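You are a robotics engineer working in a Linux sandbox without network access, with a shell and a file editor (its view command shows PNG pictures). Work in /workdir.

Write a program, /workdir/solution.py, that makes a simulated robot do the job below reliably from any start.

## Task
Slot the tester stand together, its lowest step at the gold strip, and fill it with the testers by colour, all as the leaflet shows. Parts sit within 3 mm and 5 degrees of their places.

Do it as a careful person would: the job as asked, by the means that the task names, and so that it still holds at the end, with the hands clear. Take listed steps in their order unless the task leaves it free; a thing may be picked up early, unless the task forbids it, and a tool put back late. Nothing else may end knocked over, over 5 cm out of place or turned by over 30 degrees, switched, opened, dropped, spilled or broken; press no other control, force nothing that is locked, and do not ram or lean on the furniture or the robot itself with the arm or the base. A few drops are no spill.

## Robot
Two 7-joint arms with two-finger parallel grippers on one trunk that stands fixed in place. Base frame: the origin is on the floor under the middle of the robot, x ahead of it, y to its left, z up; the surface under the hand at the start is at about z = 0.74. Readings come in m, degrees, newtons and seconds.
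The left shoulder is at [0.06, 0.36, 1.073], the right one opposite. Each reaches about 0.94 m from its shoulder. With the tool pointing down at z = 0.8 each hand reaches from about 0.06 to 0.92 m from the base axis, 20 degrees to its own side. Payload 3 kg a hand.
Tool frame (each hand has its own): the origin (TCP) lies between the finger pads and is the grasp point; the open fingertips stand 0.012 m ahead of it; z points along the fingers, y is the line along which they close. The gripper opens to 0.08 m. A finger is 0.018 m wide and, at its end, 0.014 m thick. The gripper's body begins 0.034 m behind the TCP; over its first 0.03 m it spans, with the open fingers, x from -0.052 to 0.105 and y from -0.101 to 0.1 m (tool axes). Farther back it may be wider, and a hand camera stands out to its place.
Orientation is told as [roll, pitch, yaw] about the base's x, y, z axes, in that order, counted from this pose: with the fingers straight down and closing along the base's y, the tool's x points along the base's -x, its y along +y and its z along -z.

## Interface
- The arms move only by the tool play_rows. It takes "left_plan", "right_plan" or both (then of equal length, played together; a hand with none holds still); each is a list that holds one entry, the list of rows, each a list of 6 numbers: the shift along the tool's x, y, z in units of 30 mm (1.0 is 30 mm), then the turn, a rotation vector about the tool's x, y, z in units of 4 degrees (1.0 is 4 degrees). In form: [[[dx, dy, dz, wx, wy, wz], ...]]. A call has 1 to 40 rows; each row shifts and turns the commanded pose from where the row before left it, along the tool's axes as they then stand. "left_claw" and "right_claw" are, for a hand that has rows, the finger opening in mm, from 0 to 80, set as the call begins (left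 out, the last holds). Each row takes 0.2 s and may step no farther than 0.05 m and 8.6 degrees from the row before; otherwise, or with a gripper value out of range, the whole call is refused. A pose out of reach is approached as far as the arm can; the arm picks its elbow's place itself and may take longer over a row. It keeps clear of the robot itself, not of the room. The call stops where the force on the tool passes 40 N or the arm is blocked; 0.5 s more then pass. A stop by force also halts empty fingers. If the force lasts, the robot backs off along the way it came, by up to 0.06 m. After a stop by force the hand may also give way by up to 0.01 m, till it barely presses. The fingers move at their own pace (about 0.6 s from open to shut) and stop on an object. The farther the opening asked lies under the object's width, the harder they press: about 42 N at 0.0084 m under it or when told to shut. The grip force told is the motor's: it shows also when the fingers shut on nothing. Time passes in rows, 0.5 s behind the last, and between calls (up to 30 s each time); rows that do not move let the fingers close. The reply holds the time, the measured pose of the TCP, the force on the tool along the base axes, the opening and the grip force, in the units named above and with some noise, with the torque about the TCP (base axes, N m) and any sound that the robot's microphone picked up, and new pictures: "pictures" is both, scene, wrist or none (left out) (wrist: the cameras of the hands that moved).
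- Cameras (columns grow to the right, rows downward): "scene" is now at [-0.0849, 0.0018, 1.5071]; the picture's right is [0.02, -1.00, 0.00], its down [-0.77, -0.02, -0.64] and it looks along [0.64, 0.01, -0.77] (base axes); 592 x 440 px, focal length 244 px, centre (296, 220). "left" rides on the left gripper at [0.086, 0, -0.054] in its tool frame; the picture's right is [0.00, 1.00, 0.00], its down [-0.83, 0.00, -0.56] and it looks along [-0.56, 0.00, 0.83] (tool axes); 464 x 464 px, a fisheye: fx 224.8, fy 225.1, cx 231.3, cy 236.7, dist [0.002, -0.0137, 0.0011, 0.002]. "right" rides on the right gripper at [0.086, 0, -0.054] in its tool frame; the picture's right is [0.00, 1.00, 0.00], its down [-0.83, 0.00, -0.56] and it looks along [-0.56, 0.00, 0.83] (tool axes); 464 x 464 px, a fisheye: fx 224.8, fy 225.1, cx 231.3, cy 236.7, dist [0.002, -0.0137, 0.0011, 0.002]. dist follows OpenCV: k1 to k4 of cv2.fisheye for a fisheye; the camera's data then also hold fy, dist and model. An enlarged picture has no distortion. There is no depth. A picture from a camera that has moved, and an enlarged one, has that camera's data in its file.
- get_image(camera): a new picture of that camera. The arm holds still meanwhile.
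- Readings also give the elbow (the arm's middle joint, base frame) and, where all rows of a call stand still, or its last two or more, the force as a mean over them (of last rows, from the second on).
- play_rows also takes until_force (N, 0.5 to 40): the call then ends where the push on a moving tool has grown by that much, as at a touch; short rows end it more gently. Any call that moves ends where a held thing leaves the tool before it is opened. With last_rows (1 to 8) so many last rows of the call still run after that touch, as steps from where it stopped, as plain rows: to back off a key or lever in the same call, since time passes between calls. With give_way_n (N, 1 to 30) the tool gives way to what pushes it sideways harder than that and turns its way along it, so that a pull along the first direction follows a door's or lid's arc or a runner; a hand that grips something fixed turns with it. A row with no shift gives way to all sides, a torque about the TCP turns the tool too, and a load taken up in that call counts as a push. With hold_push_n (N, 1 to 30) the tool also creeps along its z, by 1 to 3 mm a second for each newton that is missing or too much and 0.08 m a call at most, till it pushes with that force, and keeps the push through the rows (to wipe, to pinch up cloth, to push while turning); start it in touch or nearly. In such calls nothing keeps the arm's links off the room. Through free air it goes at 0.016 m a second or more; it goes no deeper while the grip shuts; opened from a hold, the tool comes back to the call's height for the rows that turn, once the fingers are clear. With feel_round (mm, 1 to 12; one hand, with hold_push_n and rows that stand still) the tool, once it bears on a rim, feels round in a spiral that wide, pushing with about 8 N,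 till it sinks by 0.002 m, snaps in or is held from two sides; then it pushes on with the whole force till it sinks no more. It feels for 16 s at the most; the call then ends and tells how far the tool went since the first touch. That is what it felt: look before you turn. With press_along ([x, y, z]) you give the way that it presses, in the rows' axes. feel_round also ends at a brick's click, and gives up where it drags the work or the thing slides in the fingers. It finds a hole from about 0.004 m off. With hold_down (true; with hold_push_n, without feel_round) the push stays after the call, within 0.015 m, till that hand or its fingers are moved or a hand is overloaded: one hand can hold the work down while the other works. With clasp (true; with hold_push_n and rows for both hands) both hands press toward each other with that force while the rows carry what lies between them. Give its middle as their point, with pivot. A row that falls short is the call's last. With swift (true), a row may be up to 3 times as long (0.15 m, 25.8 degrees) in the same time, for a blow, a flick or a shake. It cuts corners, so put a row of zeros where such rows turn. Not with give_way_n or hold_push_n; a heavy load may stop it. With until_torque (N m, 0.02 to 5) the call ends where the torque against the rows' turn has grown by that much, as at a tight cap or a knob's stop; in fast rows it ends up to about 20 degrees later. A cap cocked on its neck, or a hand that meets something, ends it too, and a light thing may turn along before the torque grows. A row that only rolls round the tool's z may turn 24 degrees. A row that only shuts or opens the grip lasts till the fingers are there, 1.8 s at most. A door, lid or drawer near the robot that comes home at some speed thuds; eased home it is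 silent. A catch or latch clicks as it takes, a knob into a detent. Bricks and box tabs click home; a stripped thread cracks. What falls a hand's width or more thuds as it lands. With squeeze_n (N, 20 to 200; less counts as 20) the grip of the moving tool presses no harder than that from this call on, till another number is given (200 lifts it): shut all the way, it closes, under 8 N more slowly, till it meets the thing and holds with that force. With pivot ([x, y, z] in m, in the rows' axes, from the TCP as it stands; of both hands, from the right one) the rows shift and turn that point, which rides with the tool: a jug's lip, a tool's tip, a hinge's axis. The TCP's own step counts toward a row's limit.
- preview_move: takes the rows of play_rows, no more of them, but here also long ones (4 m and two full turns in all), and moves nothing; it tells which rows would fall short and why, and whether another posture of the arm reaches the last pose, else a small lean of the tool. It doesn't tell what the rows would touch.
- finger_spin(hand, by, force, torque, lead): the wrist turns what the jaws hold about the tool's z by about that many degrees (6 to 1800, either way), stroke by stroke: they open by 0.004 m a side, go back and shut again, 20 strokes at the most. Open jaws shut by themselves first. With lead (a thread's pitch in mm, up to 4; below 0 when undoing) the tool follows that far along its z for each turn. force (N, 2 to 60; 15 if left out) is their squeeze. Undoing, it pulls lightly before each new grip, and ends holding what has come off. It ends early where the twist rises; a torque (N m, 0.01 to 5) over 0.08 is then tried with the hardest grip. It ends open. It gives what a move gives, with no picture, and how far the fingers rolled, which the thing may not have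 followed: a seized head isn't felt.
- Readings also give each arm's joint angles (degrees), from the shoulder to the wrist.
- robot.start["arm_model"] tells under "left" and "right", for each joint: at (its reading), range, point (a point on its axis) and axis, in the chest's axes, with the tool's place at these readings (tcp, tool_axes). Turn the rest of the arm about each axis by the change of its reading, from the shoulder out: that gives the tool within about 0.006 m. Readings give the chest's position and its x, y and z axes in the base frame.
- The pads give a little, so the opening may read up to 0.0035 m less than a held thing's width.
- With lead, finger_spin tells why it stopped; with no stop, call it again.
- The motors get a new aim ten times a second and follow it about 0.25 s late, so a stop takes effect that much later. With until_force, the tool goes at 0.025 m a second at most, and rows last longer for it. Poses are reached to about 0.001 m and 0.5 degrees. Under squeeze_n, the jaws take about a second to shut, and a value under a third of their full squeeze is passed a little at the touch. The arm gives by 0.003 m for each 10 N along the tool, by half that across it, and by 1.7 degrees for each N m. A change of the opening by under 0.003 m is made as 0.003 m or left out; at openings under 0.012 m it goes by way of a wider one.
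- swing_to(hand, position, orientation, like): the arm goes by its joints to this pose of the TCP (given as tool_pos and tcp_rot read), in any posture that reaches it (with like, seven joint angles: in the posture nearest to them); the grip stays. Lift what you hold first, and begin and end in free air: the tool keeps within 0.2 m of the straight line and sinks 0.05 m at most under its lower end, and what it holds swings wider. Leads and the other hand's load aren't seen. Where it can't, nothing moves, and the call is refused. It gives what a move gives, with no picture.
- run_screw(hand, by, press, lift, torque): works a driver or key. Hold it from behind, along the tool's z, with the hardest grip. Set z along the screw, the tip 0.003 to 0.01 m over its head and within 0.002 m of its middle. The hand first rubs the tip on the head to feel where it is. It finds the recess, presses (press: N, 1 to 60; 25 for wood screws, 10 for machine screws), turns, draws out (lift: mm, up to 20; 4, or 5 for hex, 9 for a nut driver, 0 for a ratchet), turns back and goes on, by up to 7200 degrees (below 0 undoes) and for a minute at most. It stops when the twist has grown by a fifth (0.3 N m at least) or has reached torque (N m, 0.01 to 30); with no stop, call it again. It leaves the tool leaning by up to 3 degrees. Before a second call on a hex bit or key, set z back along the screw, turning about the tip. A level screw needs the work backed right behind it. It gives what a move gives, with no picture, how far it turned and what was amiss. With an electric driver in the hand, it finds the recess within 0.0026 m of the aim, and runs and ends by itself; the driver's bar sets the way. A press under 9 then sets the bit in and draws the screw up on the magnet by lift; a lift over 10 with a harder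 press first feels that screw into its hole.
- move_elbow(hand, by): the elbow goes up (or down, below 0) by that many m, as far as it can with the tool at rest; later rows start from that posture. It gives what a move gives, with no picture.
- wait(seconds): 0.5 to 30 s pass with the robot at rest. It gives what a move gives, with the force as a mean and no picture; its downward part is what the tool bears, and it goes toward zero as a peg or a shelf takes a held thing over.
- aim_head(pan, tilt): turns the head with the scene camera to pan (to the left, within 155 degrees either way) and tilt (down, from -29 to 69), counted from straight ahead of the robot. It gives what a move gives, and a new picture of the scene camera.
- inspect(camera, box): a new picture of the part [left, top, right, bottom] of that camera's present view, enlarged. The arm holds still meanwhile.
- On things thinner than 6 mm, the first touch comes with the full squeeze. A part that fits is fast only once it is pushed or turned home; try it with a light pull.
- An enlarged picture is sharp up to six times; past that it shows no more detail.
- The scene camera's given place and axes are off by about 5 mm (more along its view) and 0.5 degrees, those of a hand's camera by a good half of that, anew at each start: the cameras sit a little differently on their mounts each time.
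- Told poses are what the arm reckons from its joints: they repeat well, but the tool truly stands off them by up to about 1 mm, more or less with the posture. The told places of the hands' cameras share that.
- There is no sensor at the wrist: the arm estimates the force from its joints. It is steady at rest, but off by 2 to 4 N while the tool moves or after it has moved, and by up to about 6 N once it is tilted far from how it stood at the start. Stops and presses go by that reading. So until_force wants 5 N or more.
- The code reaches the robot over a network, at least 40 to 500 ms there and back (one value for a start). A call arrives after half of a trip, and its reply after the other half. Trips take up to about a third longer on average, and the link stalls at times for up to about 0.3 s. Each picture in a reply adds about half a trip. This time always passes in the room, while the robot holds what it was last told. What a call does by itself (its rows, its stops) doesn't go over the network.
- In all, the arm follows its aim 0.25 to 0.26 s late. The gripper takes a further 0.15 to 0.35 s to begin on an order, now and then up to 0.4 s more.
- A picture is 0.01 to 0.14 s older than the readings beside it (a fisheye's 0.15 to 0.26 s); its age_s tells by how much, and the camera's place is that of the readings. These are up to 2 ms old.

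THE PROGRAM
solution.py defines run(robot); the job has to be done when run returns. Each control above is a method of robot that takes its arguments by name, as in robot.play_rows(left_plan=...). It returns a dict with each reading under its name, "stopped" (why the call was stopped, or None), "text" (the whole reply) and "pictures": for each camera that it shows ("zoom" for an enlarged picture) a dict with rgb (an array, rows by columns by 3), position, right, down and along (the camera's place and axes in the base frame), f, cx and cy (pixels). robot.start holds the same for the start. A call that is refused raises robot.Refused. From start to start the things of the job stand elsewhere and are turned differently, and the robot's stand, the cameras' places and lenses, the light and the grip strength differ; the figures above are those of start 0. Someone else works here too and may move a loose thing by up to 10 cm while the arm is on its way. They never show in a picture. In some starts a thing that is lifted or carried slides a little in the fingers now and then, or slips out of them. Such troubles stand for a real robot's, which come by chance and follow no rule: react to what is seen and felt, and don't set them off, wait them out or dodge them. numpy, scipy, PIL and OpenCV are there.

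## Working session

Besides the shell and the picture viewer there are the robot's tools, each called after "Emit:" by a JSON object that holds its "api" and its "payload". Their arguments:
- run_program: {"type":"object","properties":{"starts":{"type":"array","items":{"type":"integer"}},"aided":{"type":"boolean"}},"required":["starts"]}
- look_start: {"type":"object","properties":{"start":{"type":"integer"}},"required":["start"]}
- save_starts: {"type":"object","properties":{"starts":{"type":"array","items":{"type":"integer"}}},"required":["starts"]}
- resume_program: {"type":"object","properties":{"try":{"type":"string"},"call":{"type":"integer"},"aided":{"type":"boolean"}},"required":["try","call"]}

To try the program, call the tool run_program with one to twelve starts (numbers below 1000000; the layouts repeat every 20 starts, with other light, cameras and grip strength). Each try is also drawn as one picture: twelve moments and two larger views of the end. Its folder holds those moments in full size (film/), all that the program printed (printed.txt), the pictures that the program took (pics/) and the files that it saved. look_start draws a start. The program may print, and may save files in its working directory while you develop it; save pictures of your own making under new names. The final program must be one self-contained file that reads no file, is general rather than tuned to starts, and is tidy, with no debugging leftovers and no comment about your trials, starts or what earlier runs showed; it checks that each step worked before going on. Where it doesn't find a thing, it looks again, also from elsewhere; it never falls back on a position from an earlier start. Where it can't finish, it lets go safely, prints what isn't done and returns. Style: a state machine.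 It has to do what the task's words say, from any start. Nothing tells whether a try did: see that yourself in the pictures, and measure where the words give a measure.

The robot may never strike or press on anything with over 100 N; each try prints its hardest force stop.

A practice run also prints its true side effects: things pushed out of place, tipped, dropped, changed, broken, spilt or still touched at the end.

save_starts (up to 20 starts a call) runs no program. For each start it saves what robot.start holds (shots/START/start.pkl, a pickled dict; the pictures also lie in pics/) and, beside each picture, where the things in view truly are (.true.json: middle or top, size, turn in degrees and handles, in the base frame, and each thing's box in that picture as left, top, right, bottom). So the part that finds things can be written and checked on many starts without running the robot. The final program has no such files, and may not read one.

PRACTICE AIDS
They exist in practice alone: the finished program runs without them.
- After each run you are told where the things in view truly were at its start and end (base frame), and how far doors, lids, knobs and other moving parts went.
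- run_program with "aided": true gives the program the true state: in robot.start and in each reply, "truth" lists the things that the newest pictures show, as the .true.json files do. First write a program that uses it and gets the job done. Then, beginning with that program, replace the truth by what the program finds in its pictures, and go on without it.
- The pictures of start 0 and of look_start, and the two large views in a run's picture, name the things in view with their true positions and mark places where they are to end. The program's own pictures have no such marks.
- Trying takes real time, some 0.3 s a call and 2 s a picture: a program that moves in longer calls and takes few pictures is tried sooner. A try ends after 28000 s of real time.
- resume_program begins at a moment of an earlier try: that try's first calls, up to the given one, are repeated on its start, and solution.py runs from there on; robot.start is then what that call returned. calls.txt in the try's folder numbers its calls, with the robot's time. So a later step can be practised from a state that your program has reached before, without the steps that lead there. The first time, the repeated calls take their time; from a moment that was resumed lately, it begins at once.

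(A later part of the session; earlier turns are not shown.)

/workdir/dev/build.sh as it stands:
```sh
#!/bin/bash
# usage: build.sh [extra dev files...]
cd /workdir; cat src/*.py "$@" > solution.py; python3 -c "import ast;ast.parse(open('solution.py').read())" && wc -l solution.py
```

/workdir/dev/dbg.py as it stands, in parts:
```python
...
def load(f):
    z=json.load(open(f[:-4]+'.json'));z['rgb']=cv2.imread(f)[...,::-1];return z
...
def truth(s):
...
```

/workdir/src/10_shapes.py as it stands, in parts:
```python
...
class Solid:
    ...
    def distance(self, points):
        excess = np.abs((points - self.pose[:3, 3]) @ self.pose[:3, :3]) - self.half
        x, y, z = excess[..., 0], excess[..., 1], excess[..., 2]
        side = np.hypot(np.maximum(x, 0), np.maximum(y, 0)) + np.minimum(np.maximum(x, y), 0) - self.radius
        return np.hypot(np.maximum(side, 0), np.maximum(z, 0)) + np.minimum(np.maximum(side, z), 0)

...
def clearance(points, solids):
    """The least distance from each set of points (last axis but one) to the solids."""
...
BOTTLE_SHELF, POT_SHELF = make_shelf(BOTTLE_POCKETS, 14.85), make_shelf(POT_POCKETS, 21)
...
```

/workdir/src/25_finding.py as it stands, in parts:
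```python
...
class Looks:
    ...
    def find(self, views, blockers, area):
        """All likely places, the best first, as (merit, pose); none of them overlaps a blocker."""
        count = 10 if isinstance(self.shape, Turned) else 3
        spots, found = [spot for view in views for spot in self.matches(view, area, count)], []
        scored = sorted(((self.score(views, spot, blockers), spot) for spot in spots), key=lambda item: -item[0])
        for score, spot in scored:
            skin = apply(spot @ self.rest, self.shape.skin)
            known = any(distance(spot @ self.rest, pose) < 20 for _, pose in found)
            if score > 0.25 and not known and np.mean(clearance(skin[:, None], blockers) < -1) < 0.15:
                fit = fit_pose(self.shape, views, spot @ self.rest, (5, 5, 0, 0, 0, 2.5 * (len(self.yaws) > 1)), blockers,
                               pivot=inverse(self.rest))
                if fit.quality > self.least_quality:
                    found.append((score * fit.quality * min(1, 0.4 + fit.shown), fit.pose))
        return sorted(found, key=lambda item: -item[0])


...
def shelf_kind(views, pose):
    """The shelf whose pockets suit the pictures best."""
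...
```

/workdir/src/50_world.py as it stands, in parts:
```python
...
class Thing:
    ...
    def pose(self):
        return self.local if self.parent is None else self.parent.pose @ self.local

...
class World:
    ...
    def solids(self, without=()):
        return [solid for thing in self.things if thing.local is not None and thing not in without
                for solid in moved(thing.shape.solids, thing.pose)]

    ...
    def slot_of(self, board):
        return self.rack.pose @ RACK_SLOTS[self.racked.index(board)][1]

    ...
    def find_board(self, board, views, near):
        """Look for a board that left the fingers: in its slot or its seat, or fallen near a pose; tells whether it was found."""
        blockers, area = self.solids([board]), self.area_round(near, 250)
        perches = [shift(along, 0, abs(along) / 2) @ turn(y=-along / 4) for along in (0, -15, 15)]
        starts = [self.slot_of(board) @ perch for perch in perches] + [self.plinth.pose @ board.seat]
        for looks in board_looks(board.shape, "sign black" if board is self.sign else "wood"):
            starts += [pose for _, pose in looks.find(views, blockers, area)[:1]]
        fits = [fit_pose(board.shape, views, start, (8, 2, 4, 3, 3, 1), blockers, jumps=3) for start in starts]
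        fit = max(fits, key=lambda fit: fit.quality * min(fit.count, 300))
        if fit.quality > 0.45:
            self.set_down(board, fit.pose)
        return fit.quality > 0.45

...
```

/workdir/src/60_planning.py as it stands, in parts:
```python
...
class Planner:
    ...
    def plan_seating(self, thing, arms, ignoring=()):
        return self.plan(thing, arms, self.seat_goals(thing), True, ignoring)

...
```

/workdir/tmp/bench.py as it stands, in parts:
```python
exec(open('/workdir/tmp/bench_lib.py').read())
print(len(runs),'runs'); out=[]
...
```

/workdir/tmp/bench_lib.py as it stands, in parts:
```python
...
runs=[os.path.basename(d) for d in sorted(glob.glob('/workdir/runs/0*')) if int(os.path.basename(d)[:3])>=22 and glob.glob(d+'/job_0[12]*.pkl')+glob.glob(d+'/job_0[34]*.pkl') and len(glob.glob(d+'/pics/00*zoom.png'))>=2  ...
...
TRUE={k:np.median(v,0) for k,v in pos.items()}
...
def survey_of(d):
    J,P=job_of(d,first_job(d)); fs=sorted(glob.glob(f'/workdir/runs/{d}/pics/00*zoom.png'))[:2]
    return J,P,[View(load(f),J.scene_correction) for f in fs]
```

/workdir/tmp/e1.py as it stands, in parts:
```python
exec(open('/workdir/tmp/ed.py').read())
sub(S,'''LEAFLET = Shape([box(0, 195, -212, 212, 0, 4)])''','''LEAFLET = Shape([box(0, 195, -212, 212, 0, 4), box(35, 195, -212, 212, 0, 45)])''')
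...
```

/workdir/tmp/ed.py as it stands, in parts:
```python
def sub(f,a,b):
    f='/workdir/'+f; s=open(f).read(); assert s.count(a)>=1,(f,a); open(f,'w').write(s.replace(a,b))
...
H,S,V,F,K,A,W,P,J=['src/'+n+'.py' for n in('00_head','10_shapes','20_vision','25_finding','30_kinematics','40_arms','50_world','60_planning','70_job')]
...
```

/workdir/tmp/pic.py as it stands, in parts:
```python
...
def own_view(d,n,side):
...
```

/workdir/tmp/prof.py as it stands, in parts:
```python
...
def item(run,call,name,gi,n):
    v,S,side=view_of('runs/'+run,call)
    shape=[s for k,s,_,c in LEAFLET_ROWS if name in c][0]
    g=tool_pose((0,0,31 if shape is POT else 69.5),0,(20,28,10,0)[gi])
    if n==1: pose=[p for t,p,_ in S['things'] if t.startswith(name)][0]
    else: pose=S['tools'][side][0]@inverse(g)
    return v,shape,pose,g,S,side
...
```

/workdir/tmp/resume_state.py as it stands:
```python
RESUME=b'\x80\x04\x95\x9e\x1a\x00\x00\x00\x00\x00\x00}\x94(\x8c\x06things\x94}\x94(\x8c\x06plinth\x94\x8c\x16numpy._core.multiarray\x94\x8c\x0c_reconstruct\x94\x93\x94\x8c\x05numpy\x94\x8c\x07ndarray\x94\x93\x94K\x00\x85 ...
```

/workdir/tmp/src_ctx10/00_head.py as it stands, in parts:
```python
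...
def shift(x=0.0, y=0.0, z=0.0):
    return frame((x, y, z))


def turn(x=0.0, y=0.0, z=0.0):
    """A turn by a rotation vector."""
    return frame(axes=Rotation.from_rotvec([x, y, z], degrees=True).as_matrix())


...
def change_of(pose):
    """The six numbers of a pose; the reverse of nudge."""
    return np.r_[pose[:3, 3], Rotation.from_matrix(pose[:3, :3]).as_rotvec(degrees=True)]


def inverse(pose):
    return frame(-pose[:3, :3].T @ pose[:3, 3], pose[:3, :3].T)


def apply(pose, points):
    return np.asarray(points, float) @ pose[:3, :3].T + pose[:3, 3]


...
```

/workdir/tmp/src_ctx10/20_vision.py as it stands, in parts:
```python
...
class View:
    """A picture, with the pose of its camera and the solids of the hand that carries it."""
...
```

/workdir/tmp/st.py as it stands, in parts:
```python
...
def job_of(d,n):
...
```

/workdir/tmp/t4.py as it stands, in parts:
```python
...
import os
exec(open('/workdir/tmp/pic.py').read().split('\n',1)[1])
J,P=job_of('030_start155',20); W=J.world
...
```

View /workdir/tmp/m.png

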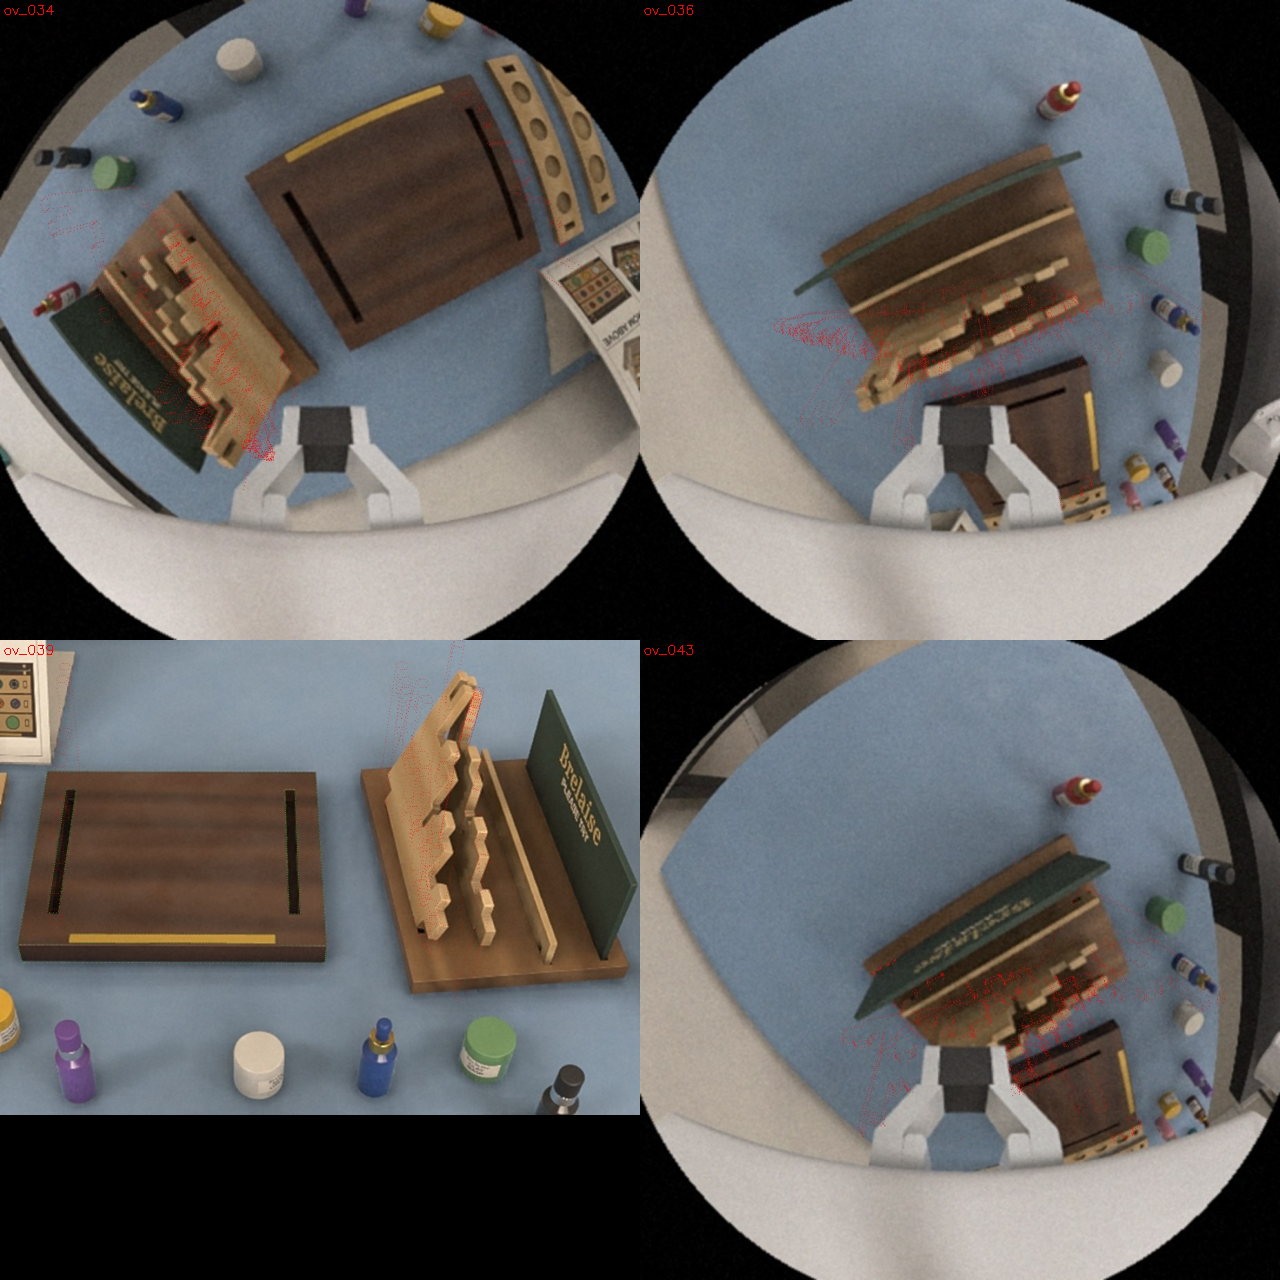

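```bash
cd /workdir; cat tmp/pic.py; cat tmp/ed.py; ls runs/032_start218/pics | head -40; cat tmp/bench_lib.py
```

```text
exec(open('/workdir/dev/dbg.py').read())
import os,re
_idx={}
def own_view(d,n,side):
    S=pickle.load(open(f'{d}/st_{n:03d}.pkl','rb')); tool=S['tools'][side][0]
    if (d,side) not in _idx:
        fs=sorted(f for f in glob.glob(f'{d}/pics/*_{side}.json') if not os.path.basename(f).startswith('000'))
        ns=[int(l.split()[-1]) for l in open(d+'/log.txt') if 'LOOK '+side in l]
        _idx[d,side]=dict(zip(ns,fs[len(fs)-len(ns):]))
    f=_idx[d,side][n]; p=load(f[:-5]+'.png')
    assert np.linalg.norm(np.array(p['position'])*1000-apply(tool,[86,0,-54]))<2
    return View(p,S['corr'][side],moved(fingers(S['tools'][side][1])+PALM,tool)),S
def world_of(S):
    W=World(); T={t.name:t for t in W.things}
    for k,p,q in S['things']: T[k].local=p
    for k,p,q in S['things']:
        if q in('plinth','rack') and p is not None: T[k].set(p,T[q])
    return W,T
def sub(f,a,b):
    f='/workdir/'+f; s=open(f).read(); assert s.count(a)>=1,(f,a); open(f,'w').write(s.replace(a,b))
def between(f,a,b,new):
    f='/workdir/'+f; s=open(f).read(); i=s.index(a); j=s.index(b,i) if b else len(s); open(f,'w').write(s[:i]+new+s[j:])
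H,S,V,F,K,A,W,P,J=['src/'+n+'.py' for n in('00_head','10_shapes','20_vision','25_finding','30_kinematics','40_arms','50_world','60_planning','70_job')]
D='dev/log.py'
000_left.json
000_left.png
000_right.json
000_right.png
000_scene.json
000_scene.png
004_scene.json
004_scene.png
005_zoom.json
005_zoom.png
006_zoom.json
006_zoom.png
009_left.json
009_left.png
011_left.json
011_left.png
014_left.json
014_left.png
019_right.json
019_right.png
022_right.json
022_right.png
024_right.json
024_right.png
028_right.json
028_right.png
043_right.json
043_right.png
046_right.json
046_right.png
048_scene.json
048_scene.png
049_zoom.json
049_zoom.png
052_right.json
052_right.png
054_right.json
054_right.png
057_scene.json
057_scene.png
exec(open('/workdir/tmp/st.py').read())
import os,re,time
def first_job(d): return min(int(f[-7:-4]) for f in glob.glob(f'/workdir/runs/{d}/job_*.pkl'))
runs=[os.path.basename(d) for d in sorted(glob.glob('/workdir/runs/0*')) if int(os.path.basename(d)[:3])>=22 and glob.glob(d+'/job_0[12]*.pkl')+glob.glob(d+'/job_0[34]*.pkl') and len(glob.glob(d+'/pics/00*zoom.png'))>=2 and 'STATE survey' in open(d+'/log.txt').read(200)]
pos={}
for d in runs:
    for m in re.finditer(r'#(\d+) +find (\w+ (?:spray|dropper|pot)) True \[(.*?)\] +$',open(f'/workdir/runs/{d}/log.txt').read(),re.M):
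        if int(m[1])<45: pos.setdefault((int(d.split('start')[1])%20,m[2]),[]).append(np.array(m[3].split(),float)[:2])
TRUE={k:np.median(v,0) for k,v in pos.items()}
TRUE[4,'black spray']=np.array([414.,-203]); TRUE[15,'white pot']=np.array([253.,-436])
def survey_of(d):
    J,P=job_of(d,first_job(d)); fs=sorted(glob.glob(f'/workdir/runs/{d}/pics/00*zoom.png'))[:2]
    return J,P,[View(load(f),J.scene_correction) for f in fs]
```

```bash
cd /workdir; cat > tmp/e.py <<'EOF'
exec(open('/workdir/tmp/ed.py').read())
sub(F,'''        scored = sorted(((self.score(views, spot, blockers), spot) for spot in spots), key=lambda item: -item[0])
        for score, spot in scored:
            skin = apply(spot @ self.rest, self.shape.skin)
            known = any(distance(spot @ self.rest, pose) < 20 for _, pose in found)
            if score > 0.25 and not known and np.mean(clearance(skin[:, None], blockers) < -1) < 0.15:
''','''        scored = sorted(((self.score(views, spot, blockers), spot) for spot in spots), key=lambda item: -item[0])
        core = 0.9 * self.shape.skin + 0.1 * self.shape.skin.mean(0)
        for score, spot in scored:
            known = any(distance(spot @ self.rest, pose) < 20 for _, pose in found)
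            if score > 0.25 and not known and np.mean(clearance(apply(spot @ self.rest, core)[:, None], blockers) < 0) < 0.15:
''')
sub(W,'''        perches = [shift(along, 0, abs(along) / 2) @ turn(y=-along / 4) for along in (0, -15, 15)]
''','''        perches = [shift(along, 0, abs(along) / 2) @ turn(y=-along / 4) for along in (0, -15, 15)]
        perches += [shift(0, -np.sign(lean) * 4, 10) @ turn(x=lean) for lean in (-24, -16, 16, 24)]
''')
EOF
python3 tmp/e.py; cat dev/dbg.py; cat > tmp/t.py <<'EOF'
exec(open('/workdir/tmp/st.py').read()); exec(open('/workdir/tmp/pic.py').read())
d='runs/032_start218'
J,P=job_of('032_start218',30); W=J.world
vs=[own_view(d,n,'right')[0] for n in (34,36)]+[View(load(d+'/pics/049_zoom.png'),J.scene_correction)]
b=P['left cheek']; b.local=None;b.parent=None
_f=fit_pose
def fit_pose(shape,views,pose,*a,**k):
    f=_f(shape,views,pose,*a,**k); print(change_of(inverse(W.slot_of(b))@pose),change_of(inverse(W.slot_of(b))@f.pose),'%.2f'%f.quality,f.count); return f
print(W.find_board(b,vs,W.slot_of(b)))
if b.local is not None:
    p=J.planner.plan_seating(b,J.arms); print(p and (p.arm.side,p.turn,[i for i,g in enumerate(b.grips) if g is p.grip]))
EOF
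python3 tmp/t.py
```

```text
import sys,glob,json,pickle
exec(''.join(open(f).read() for f in sorted(glob.glob('/workdir/src/*.py'))))
def load(f):
    z=json.load(open(f[:-4]+'.json'));z['rgb']=cv2.imread(f)[...,::-1];return z
def overlay(view,items,scale=2,blockers=(),im=None):
    if im is None: im=cv2.resize((view.rgb[...,::-1]*255).astype(np.uint8),None,fx=scale,fy=scale,interpolation=cv2.INTER_CUBIC)
    for shape,pose,col in items:
        P,_=shape.edges(apply(inverse(pose),view.eye)); P=apply(pose,P)
        ok=np.ones(len(P),bool)
        for s in list(blockers)+view.hand: ok&=~s.hides(view.eye,P+unit(view.eye-P),-0.2)
        for u in (view.pixels(P[ok])+0.5)*scale-0.5:
            if 0<=u[0]<im.shape[1]-1 and 0<=u[1]<im.shape[0]-1: im[int(u[1]+.5),int(u[0]+.5)]=col
    return im
def tpose(t,dz):
    return shift(*(np.array(t['centre'])*1000+[0,0,dz]))@turn(z=t['yaw'])
def truth(s):
    T=json.load(open(f'/workdir/shots/{s%20}/pics/000_scene.true.json'))['things']
    N=['plinth','cheek1','cheek2','brace','sign','white','yellow','green','pshelf','brown','red','orange','blue','bshelf','pink','purple']
    dz={'plinth':13,'cheek1':-60.5,'cheek2':-60.5,'brace':-20,'sign':-55,'pshelf':-6,'bshelf':-6}
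    out={n:tpose(t,dz.get(n,0)) for n,t in zip(N,T)}
    for n in out:
        if n not in dz: out[n][2,3]=740
    return out
[ 55.7 -30.7  14.    0.   -0.  -12.7] [ 45.5 -32.1  14.    0.   -0.  -16.1] 0.12 829
[ 72.3 -72.2  14.    0.   -0.   -6.7] [ 70.7 -61.6  14.    0.   -0.   -9.6] 0.14 486
[  9.5 -55.   14.   -0.   -0.  161.3] [  6.2 -56.6  14.   -0.   -0.  157.3] 0.19 658
[102.9 -42.6  14.   -0.   -0.  125.3] [109.6 -49.8  14.   -0.   -0.  124. ] 0.10 622
[-73.5 -40.1  14.   -0.   -0.  161.3] [-68.3 -43.6  14.   -0.   -0.  163.2] 0.17 860
[ 33.1 -12.8   4.5  89.8  -6.8  -6.8] [34.5 -8.8  4.5 90.  -2.1 -2.1] 0.22 694
[  4.8 -14.4   4.5  89.8  -6.8  -6.8] [ 2.5 -7.1  4.5 90.  -2.3 -2.3] 0.23 742
[0. 0. 0. 0. 0. 0.] [-0.7 -2.5  0.9 -0.9 -5.4  1.4] 0.12 810
[-15.   -0.    7.5   0.    3.8   0. ] [-19.8  -1.4   7.5  -0.    4.3   0. ] 0.14 866
[15.   0.   7.5 -0.  -3.8 -0. ] [15.6 -0.5 10.2 -1.6 -3.1 -0.8] 0.11 810
[  0.   4.  10. -24.   0.   0.] [ -6.6   3.3  11.8 -23.7   3.6  -0.9] 0.24 743
[  0.   4.  10. -16.  -0.   0.] [  1.8   3.2  13.  -14.8  -2.5  -0.3] 0.16 653
[ 0. -4. 10. 16.  0. -0.] [ 4.5 -5.2 11.8 21.2 -2.   0. ] 0.64 908
[ 0. -4. 10. 24.  0.  0.] [ 4.5 -5.2 11.8 21.2 -2.   0. ] 0.64 912
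[ 45.8 319.4   6.    0.   -0.   -5.5] [ 46.3 321.1  13.9  -3.9   2.2  -4.3] 0.22 704
[  6.2 -56.6  14.   -0.   -0.  157.3] [  6.  -57.9  12.9   0.1   2.1 157.9] 0.18 670
[34.5 -8.8  4.5 90.  -2.1 -2.1] [29.3 -8.9  3.3 86.5 -0.3 -1.4] 0.27 648
True
None
```

```bash
cd /workdir; cat > tmp/e.py <<'EOF'
exec(open('/workdir/tmp/ed.py').read())
sub(W,'''        perches += [shift(0, -np.sign(lean) * 4, 10) @ turn(x=lean) for lean in (-24, -16, 16, 24)]
''','')
EOF
python3 tmp/e.py
cat > tmp/surv.py <<'EOF'
# replay the survey's finds on all logged runs; compare with the medians per layout
exec(open('/workdir/tmp/bench_lib.py').read())
bad=0; n=0
for d in runs[int(sys.argv[1])::2][-int(sys.argv[2]):]:
    J,P,views=survey_of(d); W=J.world; L=int(d.split('start')[1])%20
    old={t.name:t.pose for t in W.things if t.local is not None}
    for t in W.things[3:]: t.parent=t.local=None
    for t in W.things[1:]: W.find(t,views,upright=True)
    n+=1; msg=[]
    for t in W.testers:
        if t.local is None: msg.append(t.name+' missing')
        elif np.linalg.norm(t.pose[:2,3]-TRUE[L,t.name])>8: msg.append(t.name+' WRONG')
    T=truth(L)
    if any(s.local is None for s in W.shelves): msg.append('shelf missing')
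    else:
        if distance(W.shelves[0].pose,T['pshelf'])>6: msg.append('pshelf WRONG')
        if min(distance(s.pose,T['bshelf']) for s in W.shelves[1:])>6: msg.append('bshelf WRONG')
        if distance(W.shelves[1].pose,W.shelves[2].pose)<50: msg.append('same shelf')
    if msg: print(d,msg,flush=True)
print(n,'runs')
EOF
(python3 tmp/surv.py 0 40 > tmp/s0.txt 2>&1 & python3 tmp/surv.py 1 40 > tmp/s1.txt 2>&1; wait); cat tmp/s0.txt tmp/s1.txt
```

```text
030_start143 ['shelf missing']
030_start155 ['white pot missing']
031_start203 ['shelf missing']
28 runs
022_start115 ['white pot missing']
022_start121 ['shelf missing']
024_start135 ['black spray WRONG', 'white pot missing']
024_start139 ['brown dropper missing']
024_start146 ['purple spray WRONG']
030_start142 ['black spray WRONG']
030_start147 ['black spray missing']
030_start157 ['pink spray WRONG']
031_start215 ['white pot missing']
28 runs
```

```bash
cd /workdir; cat > tmp/t.py <<'EOF'
exec(open('/workdir/tmp/bench_lib.py').read())
for d,names in (('024_start135',['black spray']),('024_start146',['purple spray']),('030_start142',['black spray']),('030_start157',['pink spray']),('030_start143',[]),('031_start203',[]),('022_start121',[])):
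    J,P,views=survey_of(d); W=J.world; L=int(d.split('start')[1])%20
    for t in W.things[3:]: t.parent=t.local=None
    for t in W.things[1:]:
        if t.name in names: print(d,t.name,'true',TRUE[L,t.name],[(round(m,2),p[:2,3]) for m,p in t.looks.find(views,W.solids([t]),W.table)])
        if not names and t in W.shelves: print(d,t.name,[(round(m,2),p[:2,3],shelf_kind(views,p) is POT_SHELF) for m,p in t.looks.find(views,W.solids([t]),W.table)])
        W.find(t,views,upright=True)
EOF
python3 tmp/t.py
```

```text
024_start135 black spray true [246.8 -35.7] [(np.float32(0.53), array([237.4, -35.4]))]
024_start146 purple spray true [390.6 -49. ] [(np.float32(0.47), array([399., -49.]))]
030_start142 black spray true [421.1 286.6] [(np.float32(0.36), array([410.8, 281.1]))]
030_start157 pink spray true [295.6 -44. ] [(np.float32(0.43), array([304.1, -45.1]))]
030_start143 pot shelf [(np.float32(0.77), array([576.8, 357. ]), True), (np.float32(0.57), array([565.6, 257.8]), False), (np.float32(0.31), array([536.2, 358.2]), True)]
030_start143 middle shelf [(np.float32(0.79), array([565.5, 257.8]), False)]
030_start143 top shelf []
031_start203 pot shelf [(np.float32(0.72), array([575.9, 356.4]), True), (np.float32(0.47), array([565. , 257.1]), False), (np.float32(0.32), array([555.7, 356.9]), False)]
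031_start203 middle shelf [(np.float32(0.68), array([565. , 257.1]), False)]
031_start203 top shelf []
022_start121 pot shelf [(np.float32(0.58), array([680.8, 492.1]), False), (np.float32(0.5), array([688.4, 313.1]), False), (np.float32(0.34), array([666.9, 312.3]), False)]
022_start121 middle shelf [(np.float32(0.82), array([680.8, 492. ]), False), (np.float32(0.69), array([688.3, 313.1]), False), (np.float32(0.33), array([665.2, 312.2]), False)]
022_start121 top shelf [(np.float32(0.69), array([688.3, 313.1]), False), (np.float32(0.33), array([665.2, 312.2]), False)]
```

```bash
cd /workdir; sed -i 's/count = 10 if isinstance(self.shape, Turned) else 3/count = 10 if isinstance(self.shape, Turned) else 6/' src/25_finding.py; sed -i 's/>8: msg/>14: msg/' tmp/surv.py; (time python3 tmp/surv.py 0 40 > tmp/s0.txt 2>&1 & python3 tmp/surv.py 1 40 > tmp/s1.txt 2>&1; wait); cat tmp/s0.txt tmp/s1.txt
```

```text
Still running in the background as job /tmp/bash_jobs.1000/973241aa5941 (pid 10470).
```

```bash
cd /workdir; cat /tmp/bash_jobs.1000/973241aa5941/stdout /tmp/bash_jobs.1000/973241aa5941/stderr
```

```text
030_start143 ['shelf missing']
030_start155 ['white pot missing']
031_start203 ['shelf missing']
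28 runs
022_start115 ['white pot missing']
022_start121 ['shelf missing']
024_start135 ['white pot missing']
024_start139 ['brown dropper missing']
030_start147 ['black spray missing']
031_start215 ['white pot missing']
28 runs

real	10m12.559s
user	10m16.541s
sys	0m0.512s
```

```bash
cd /workdir; sed -i 's/count = 10 if isinstance(self.shape, Turned) else 6/count = 10 if isinstance(self.shape, Turned) else 3/' src/25_finding.py; for d in 030_start143 031_start203 022_start121; do echo $d; grep -E "find (pot|middle|top) shelf|find leaflet" runs/$d/log.txt | head -12; done; python3 dev/mont.py tmp/m.png 2 640 runs/030_start143/pics/005_zoom.png runs/022_start121/pics/005_zoom.png; ls runs/030_start143/pics/00* runs/022_start121/pics/00*
```

```text
030_start143
  9.3 #5    find leaflet True [783.7 406.6 740.    3.5]  
 41.6 #19    find leaflet True [767.  401.1 740.    3. ]  
 41.6 #19    find pot shelf True [576.8 357.  740.   -1.7]  
 41.6 #19    find middle shelf True [565.5 257.8 740.   -4.2]  
 41.6 #19    find top shelf False   
 52.6 #21    find top shelf False   
 61.2 #24    find top shelf True [401.5 530.6 740.  -60.9]  
031_start203
  9.6 #5    find leaflet True [777.  404.6 740.    4. ]  
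 44.5 #19    find leaflet True [765.7 401.1 740.    3.5]  
 44.5 #19    find pot shelf True [575.9 356.4 740.   -1.4]  
 44.5 #19    find middle shelf True [565.  257.1 740.   -3.9]  
 44.5 #19    find top shelf False   
 56.2 #21    find top shelf False   
 65.0 #24    find top shelf True [399.3 529.5 740.  -60.6]  
022_start121
 10.0 #5    find leaflet True [897.  424.4 740.    1.6]  
 43.4 #19    find leaflet True [879.1 425.3 740.    1.6]  
 43.4 #19    find pot shelf False   
 43.4 #19    find middle shelf True [680.8 492.  740.    0.6]  
 43.4 #19    find top shelf True [688.3 313.1 740.    2.2]  
 54.4 #21    find pot shelf False   
 63.4 #24    find pot shelf False   
 72.4 #27    find pot shelf False   
 81.3 #30    find pot shelf True [694.  414.2 740.    0.5]  
runs/022_start121/pics/000_left.json
runs/022_start121/pics/000_left.png
runs/022_start121/pics/000_right.json
runs/022_start121/pics/000_right.png
runs/022_start121/pics/000_scene.json
runs/022_start121/pics/000_scene.png
runs/022_start121/pics/004_scene.json
runs/022_start121/pics/004_scene.png
runs/022_start121/pics/005_zoom.json
runs/022_start121/pics/005_zoom.png
runs/022_start121/pics/006_zoom.json
runs/022_start121/pics/006_zoom.png
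runs/022_start121/pics/009_left.json
runs/022_start121/pics/009_left.png
runs/030_start143/pics/000_left.json
runs/030_start143/pics/000_left.png
runs/030_start143/pics/000_right.json
runs/030_start143/pics/000_right.png
runs/030_start143/pics/000_scene.json
runs/030_start143/pics/000_scene.png
runs/030_start143/pics/004_scene.json
runs/030_start143/pics/004_scene.png
runs/030_start143/pics/005_zoom.json
runs/030_start143/pics/005_zoom.png
runs/030_start143/pics/006_zoom.json
runs/030_start143/pics/006_zoom.png
runs/030_start143/pics/009_left.json
runs/030_start143/pics/009_left.png
```

```bash
cd /workdir; dev/build.sh dev/log.py
```

```text
2110 solution.py
```

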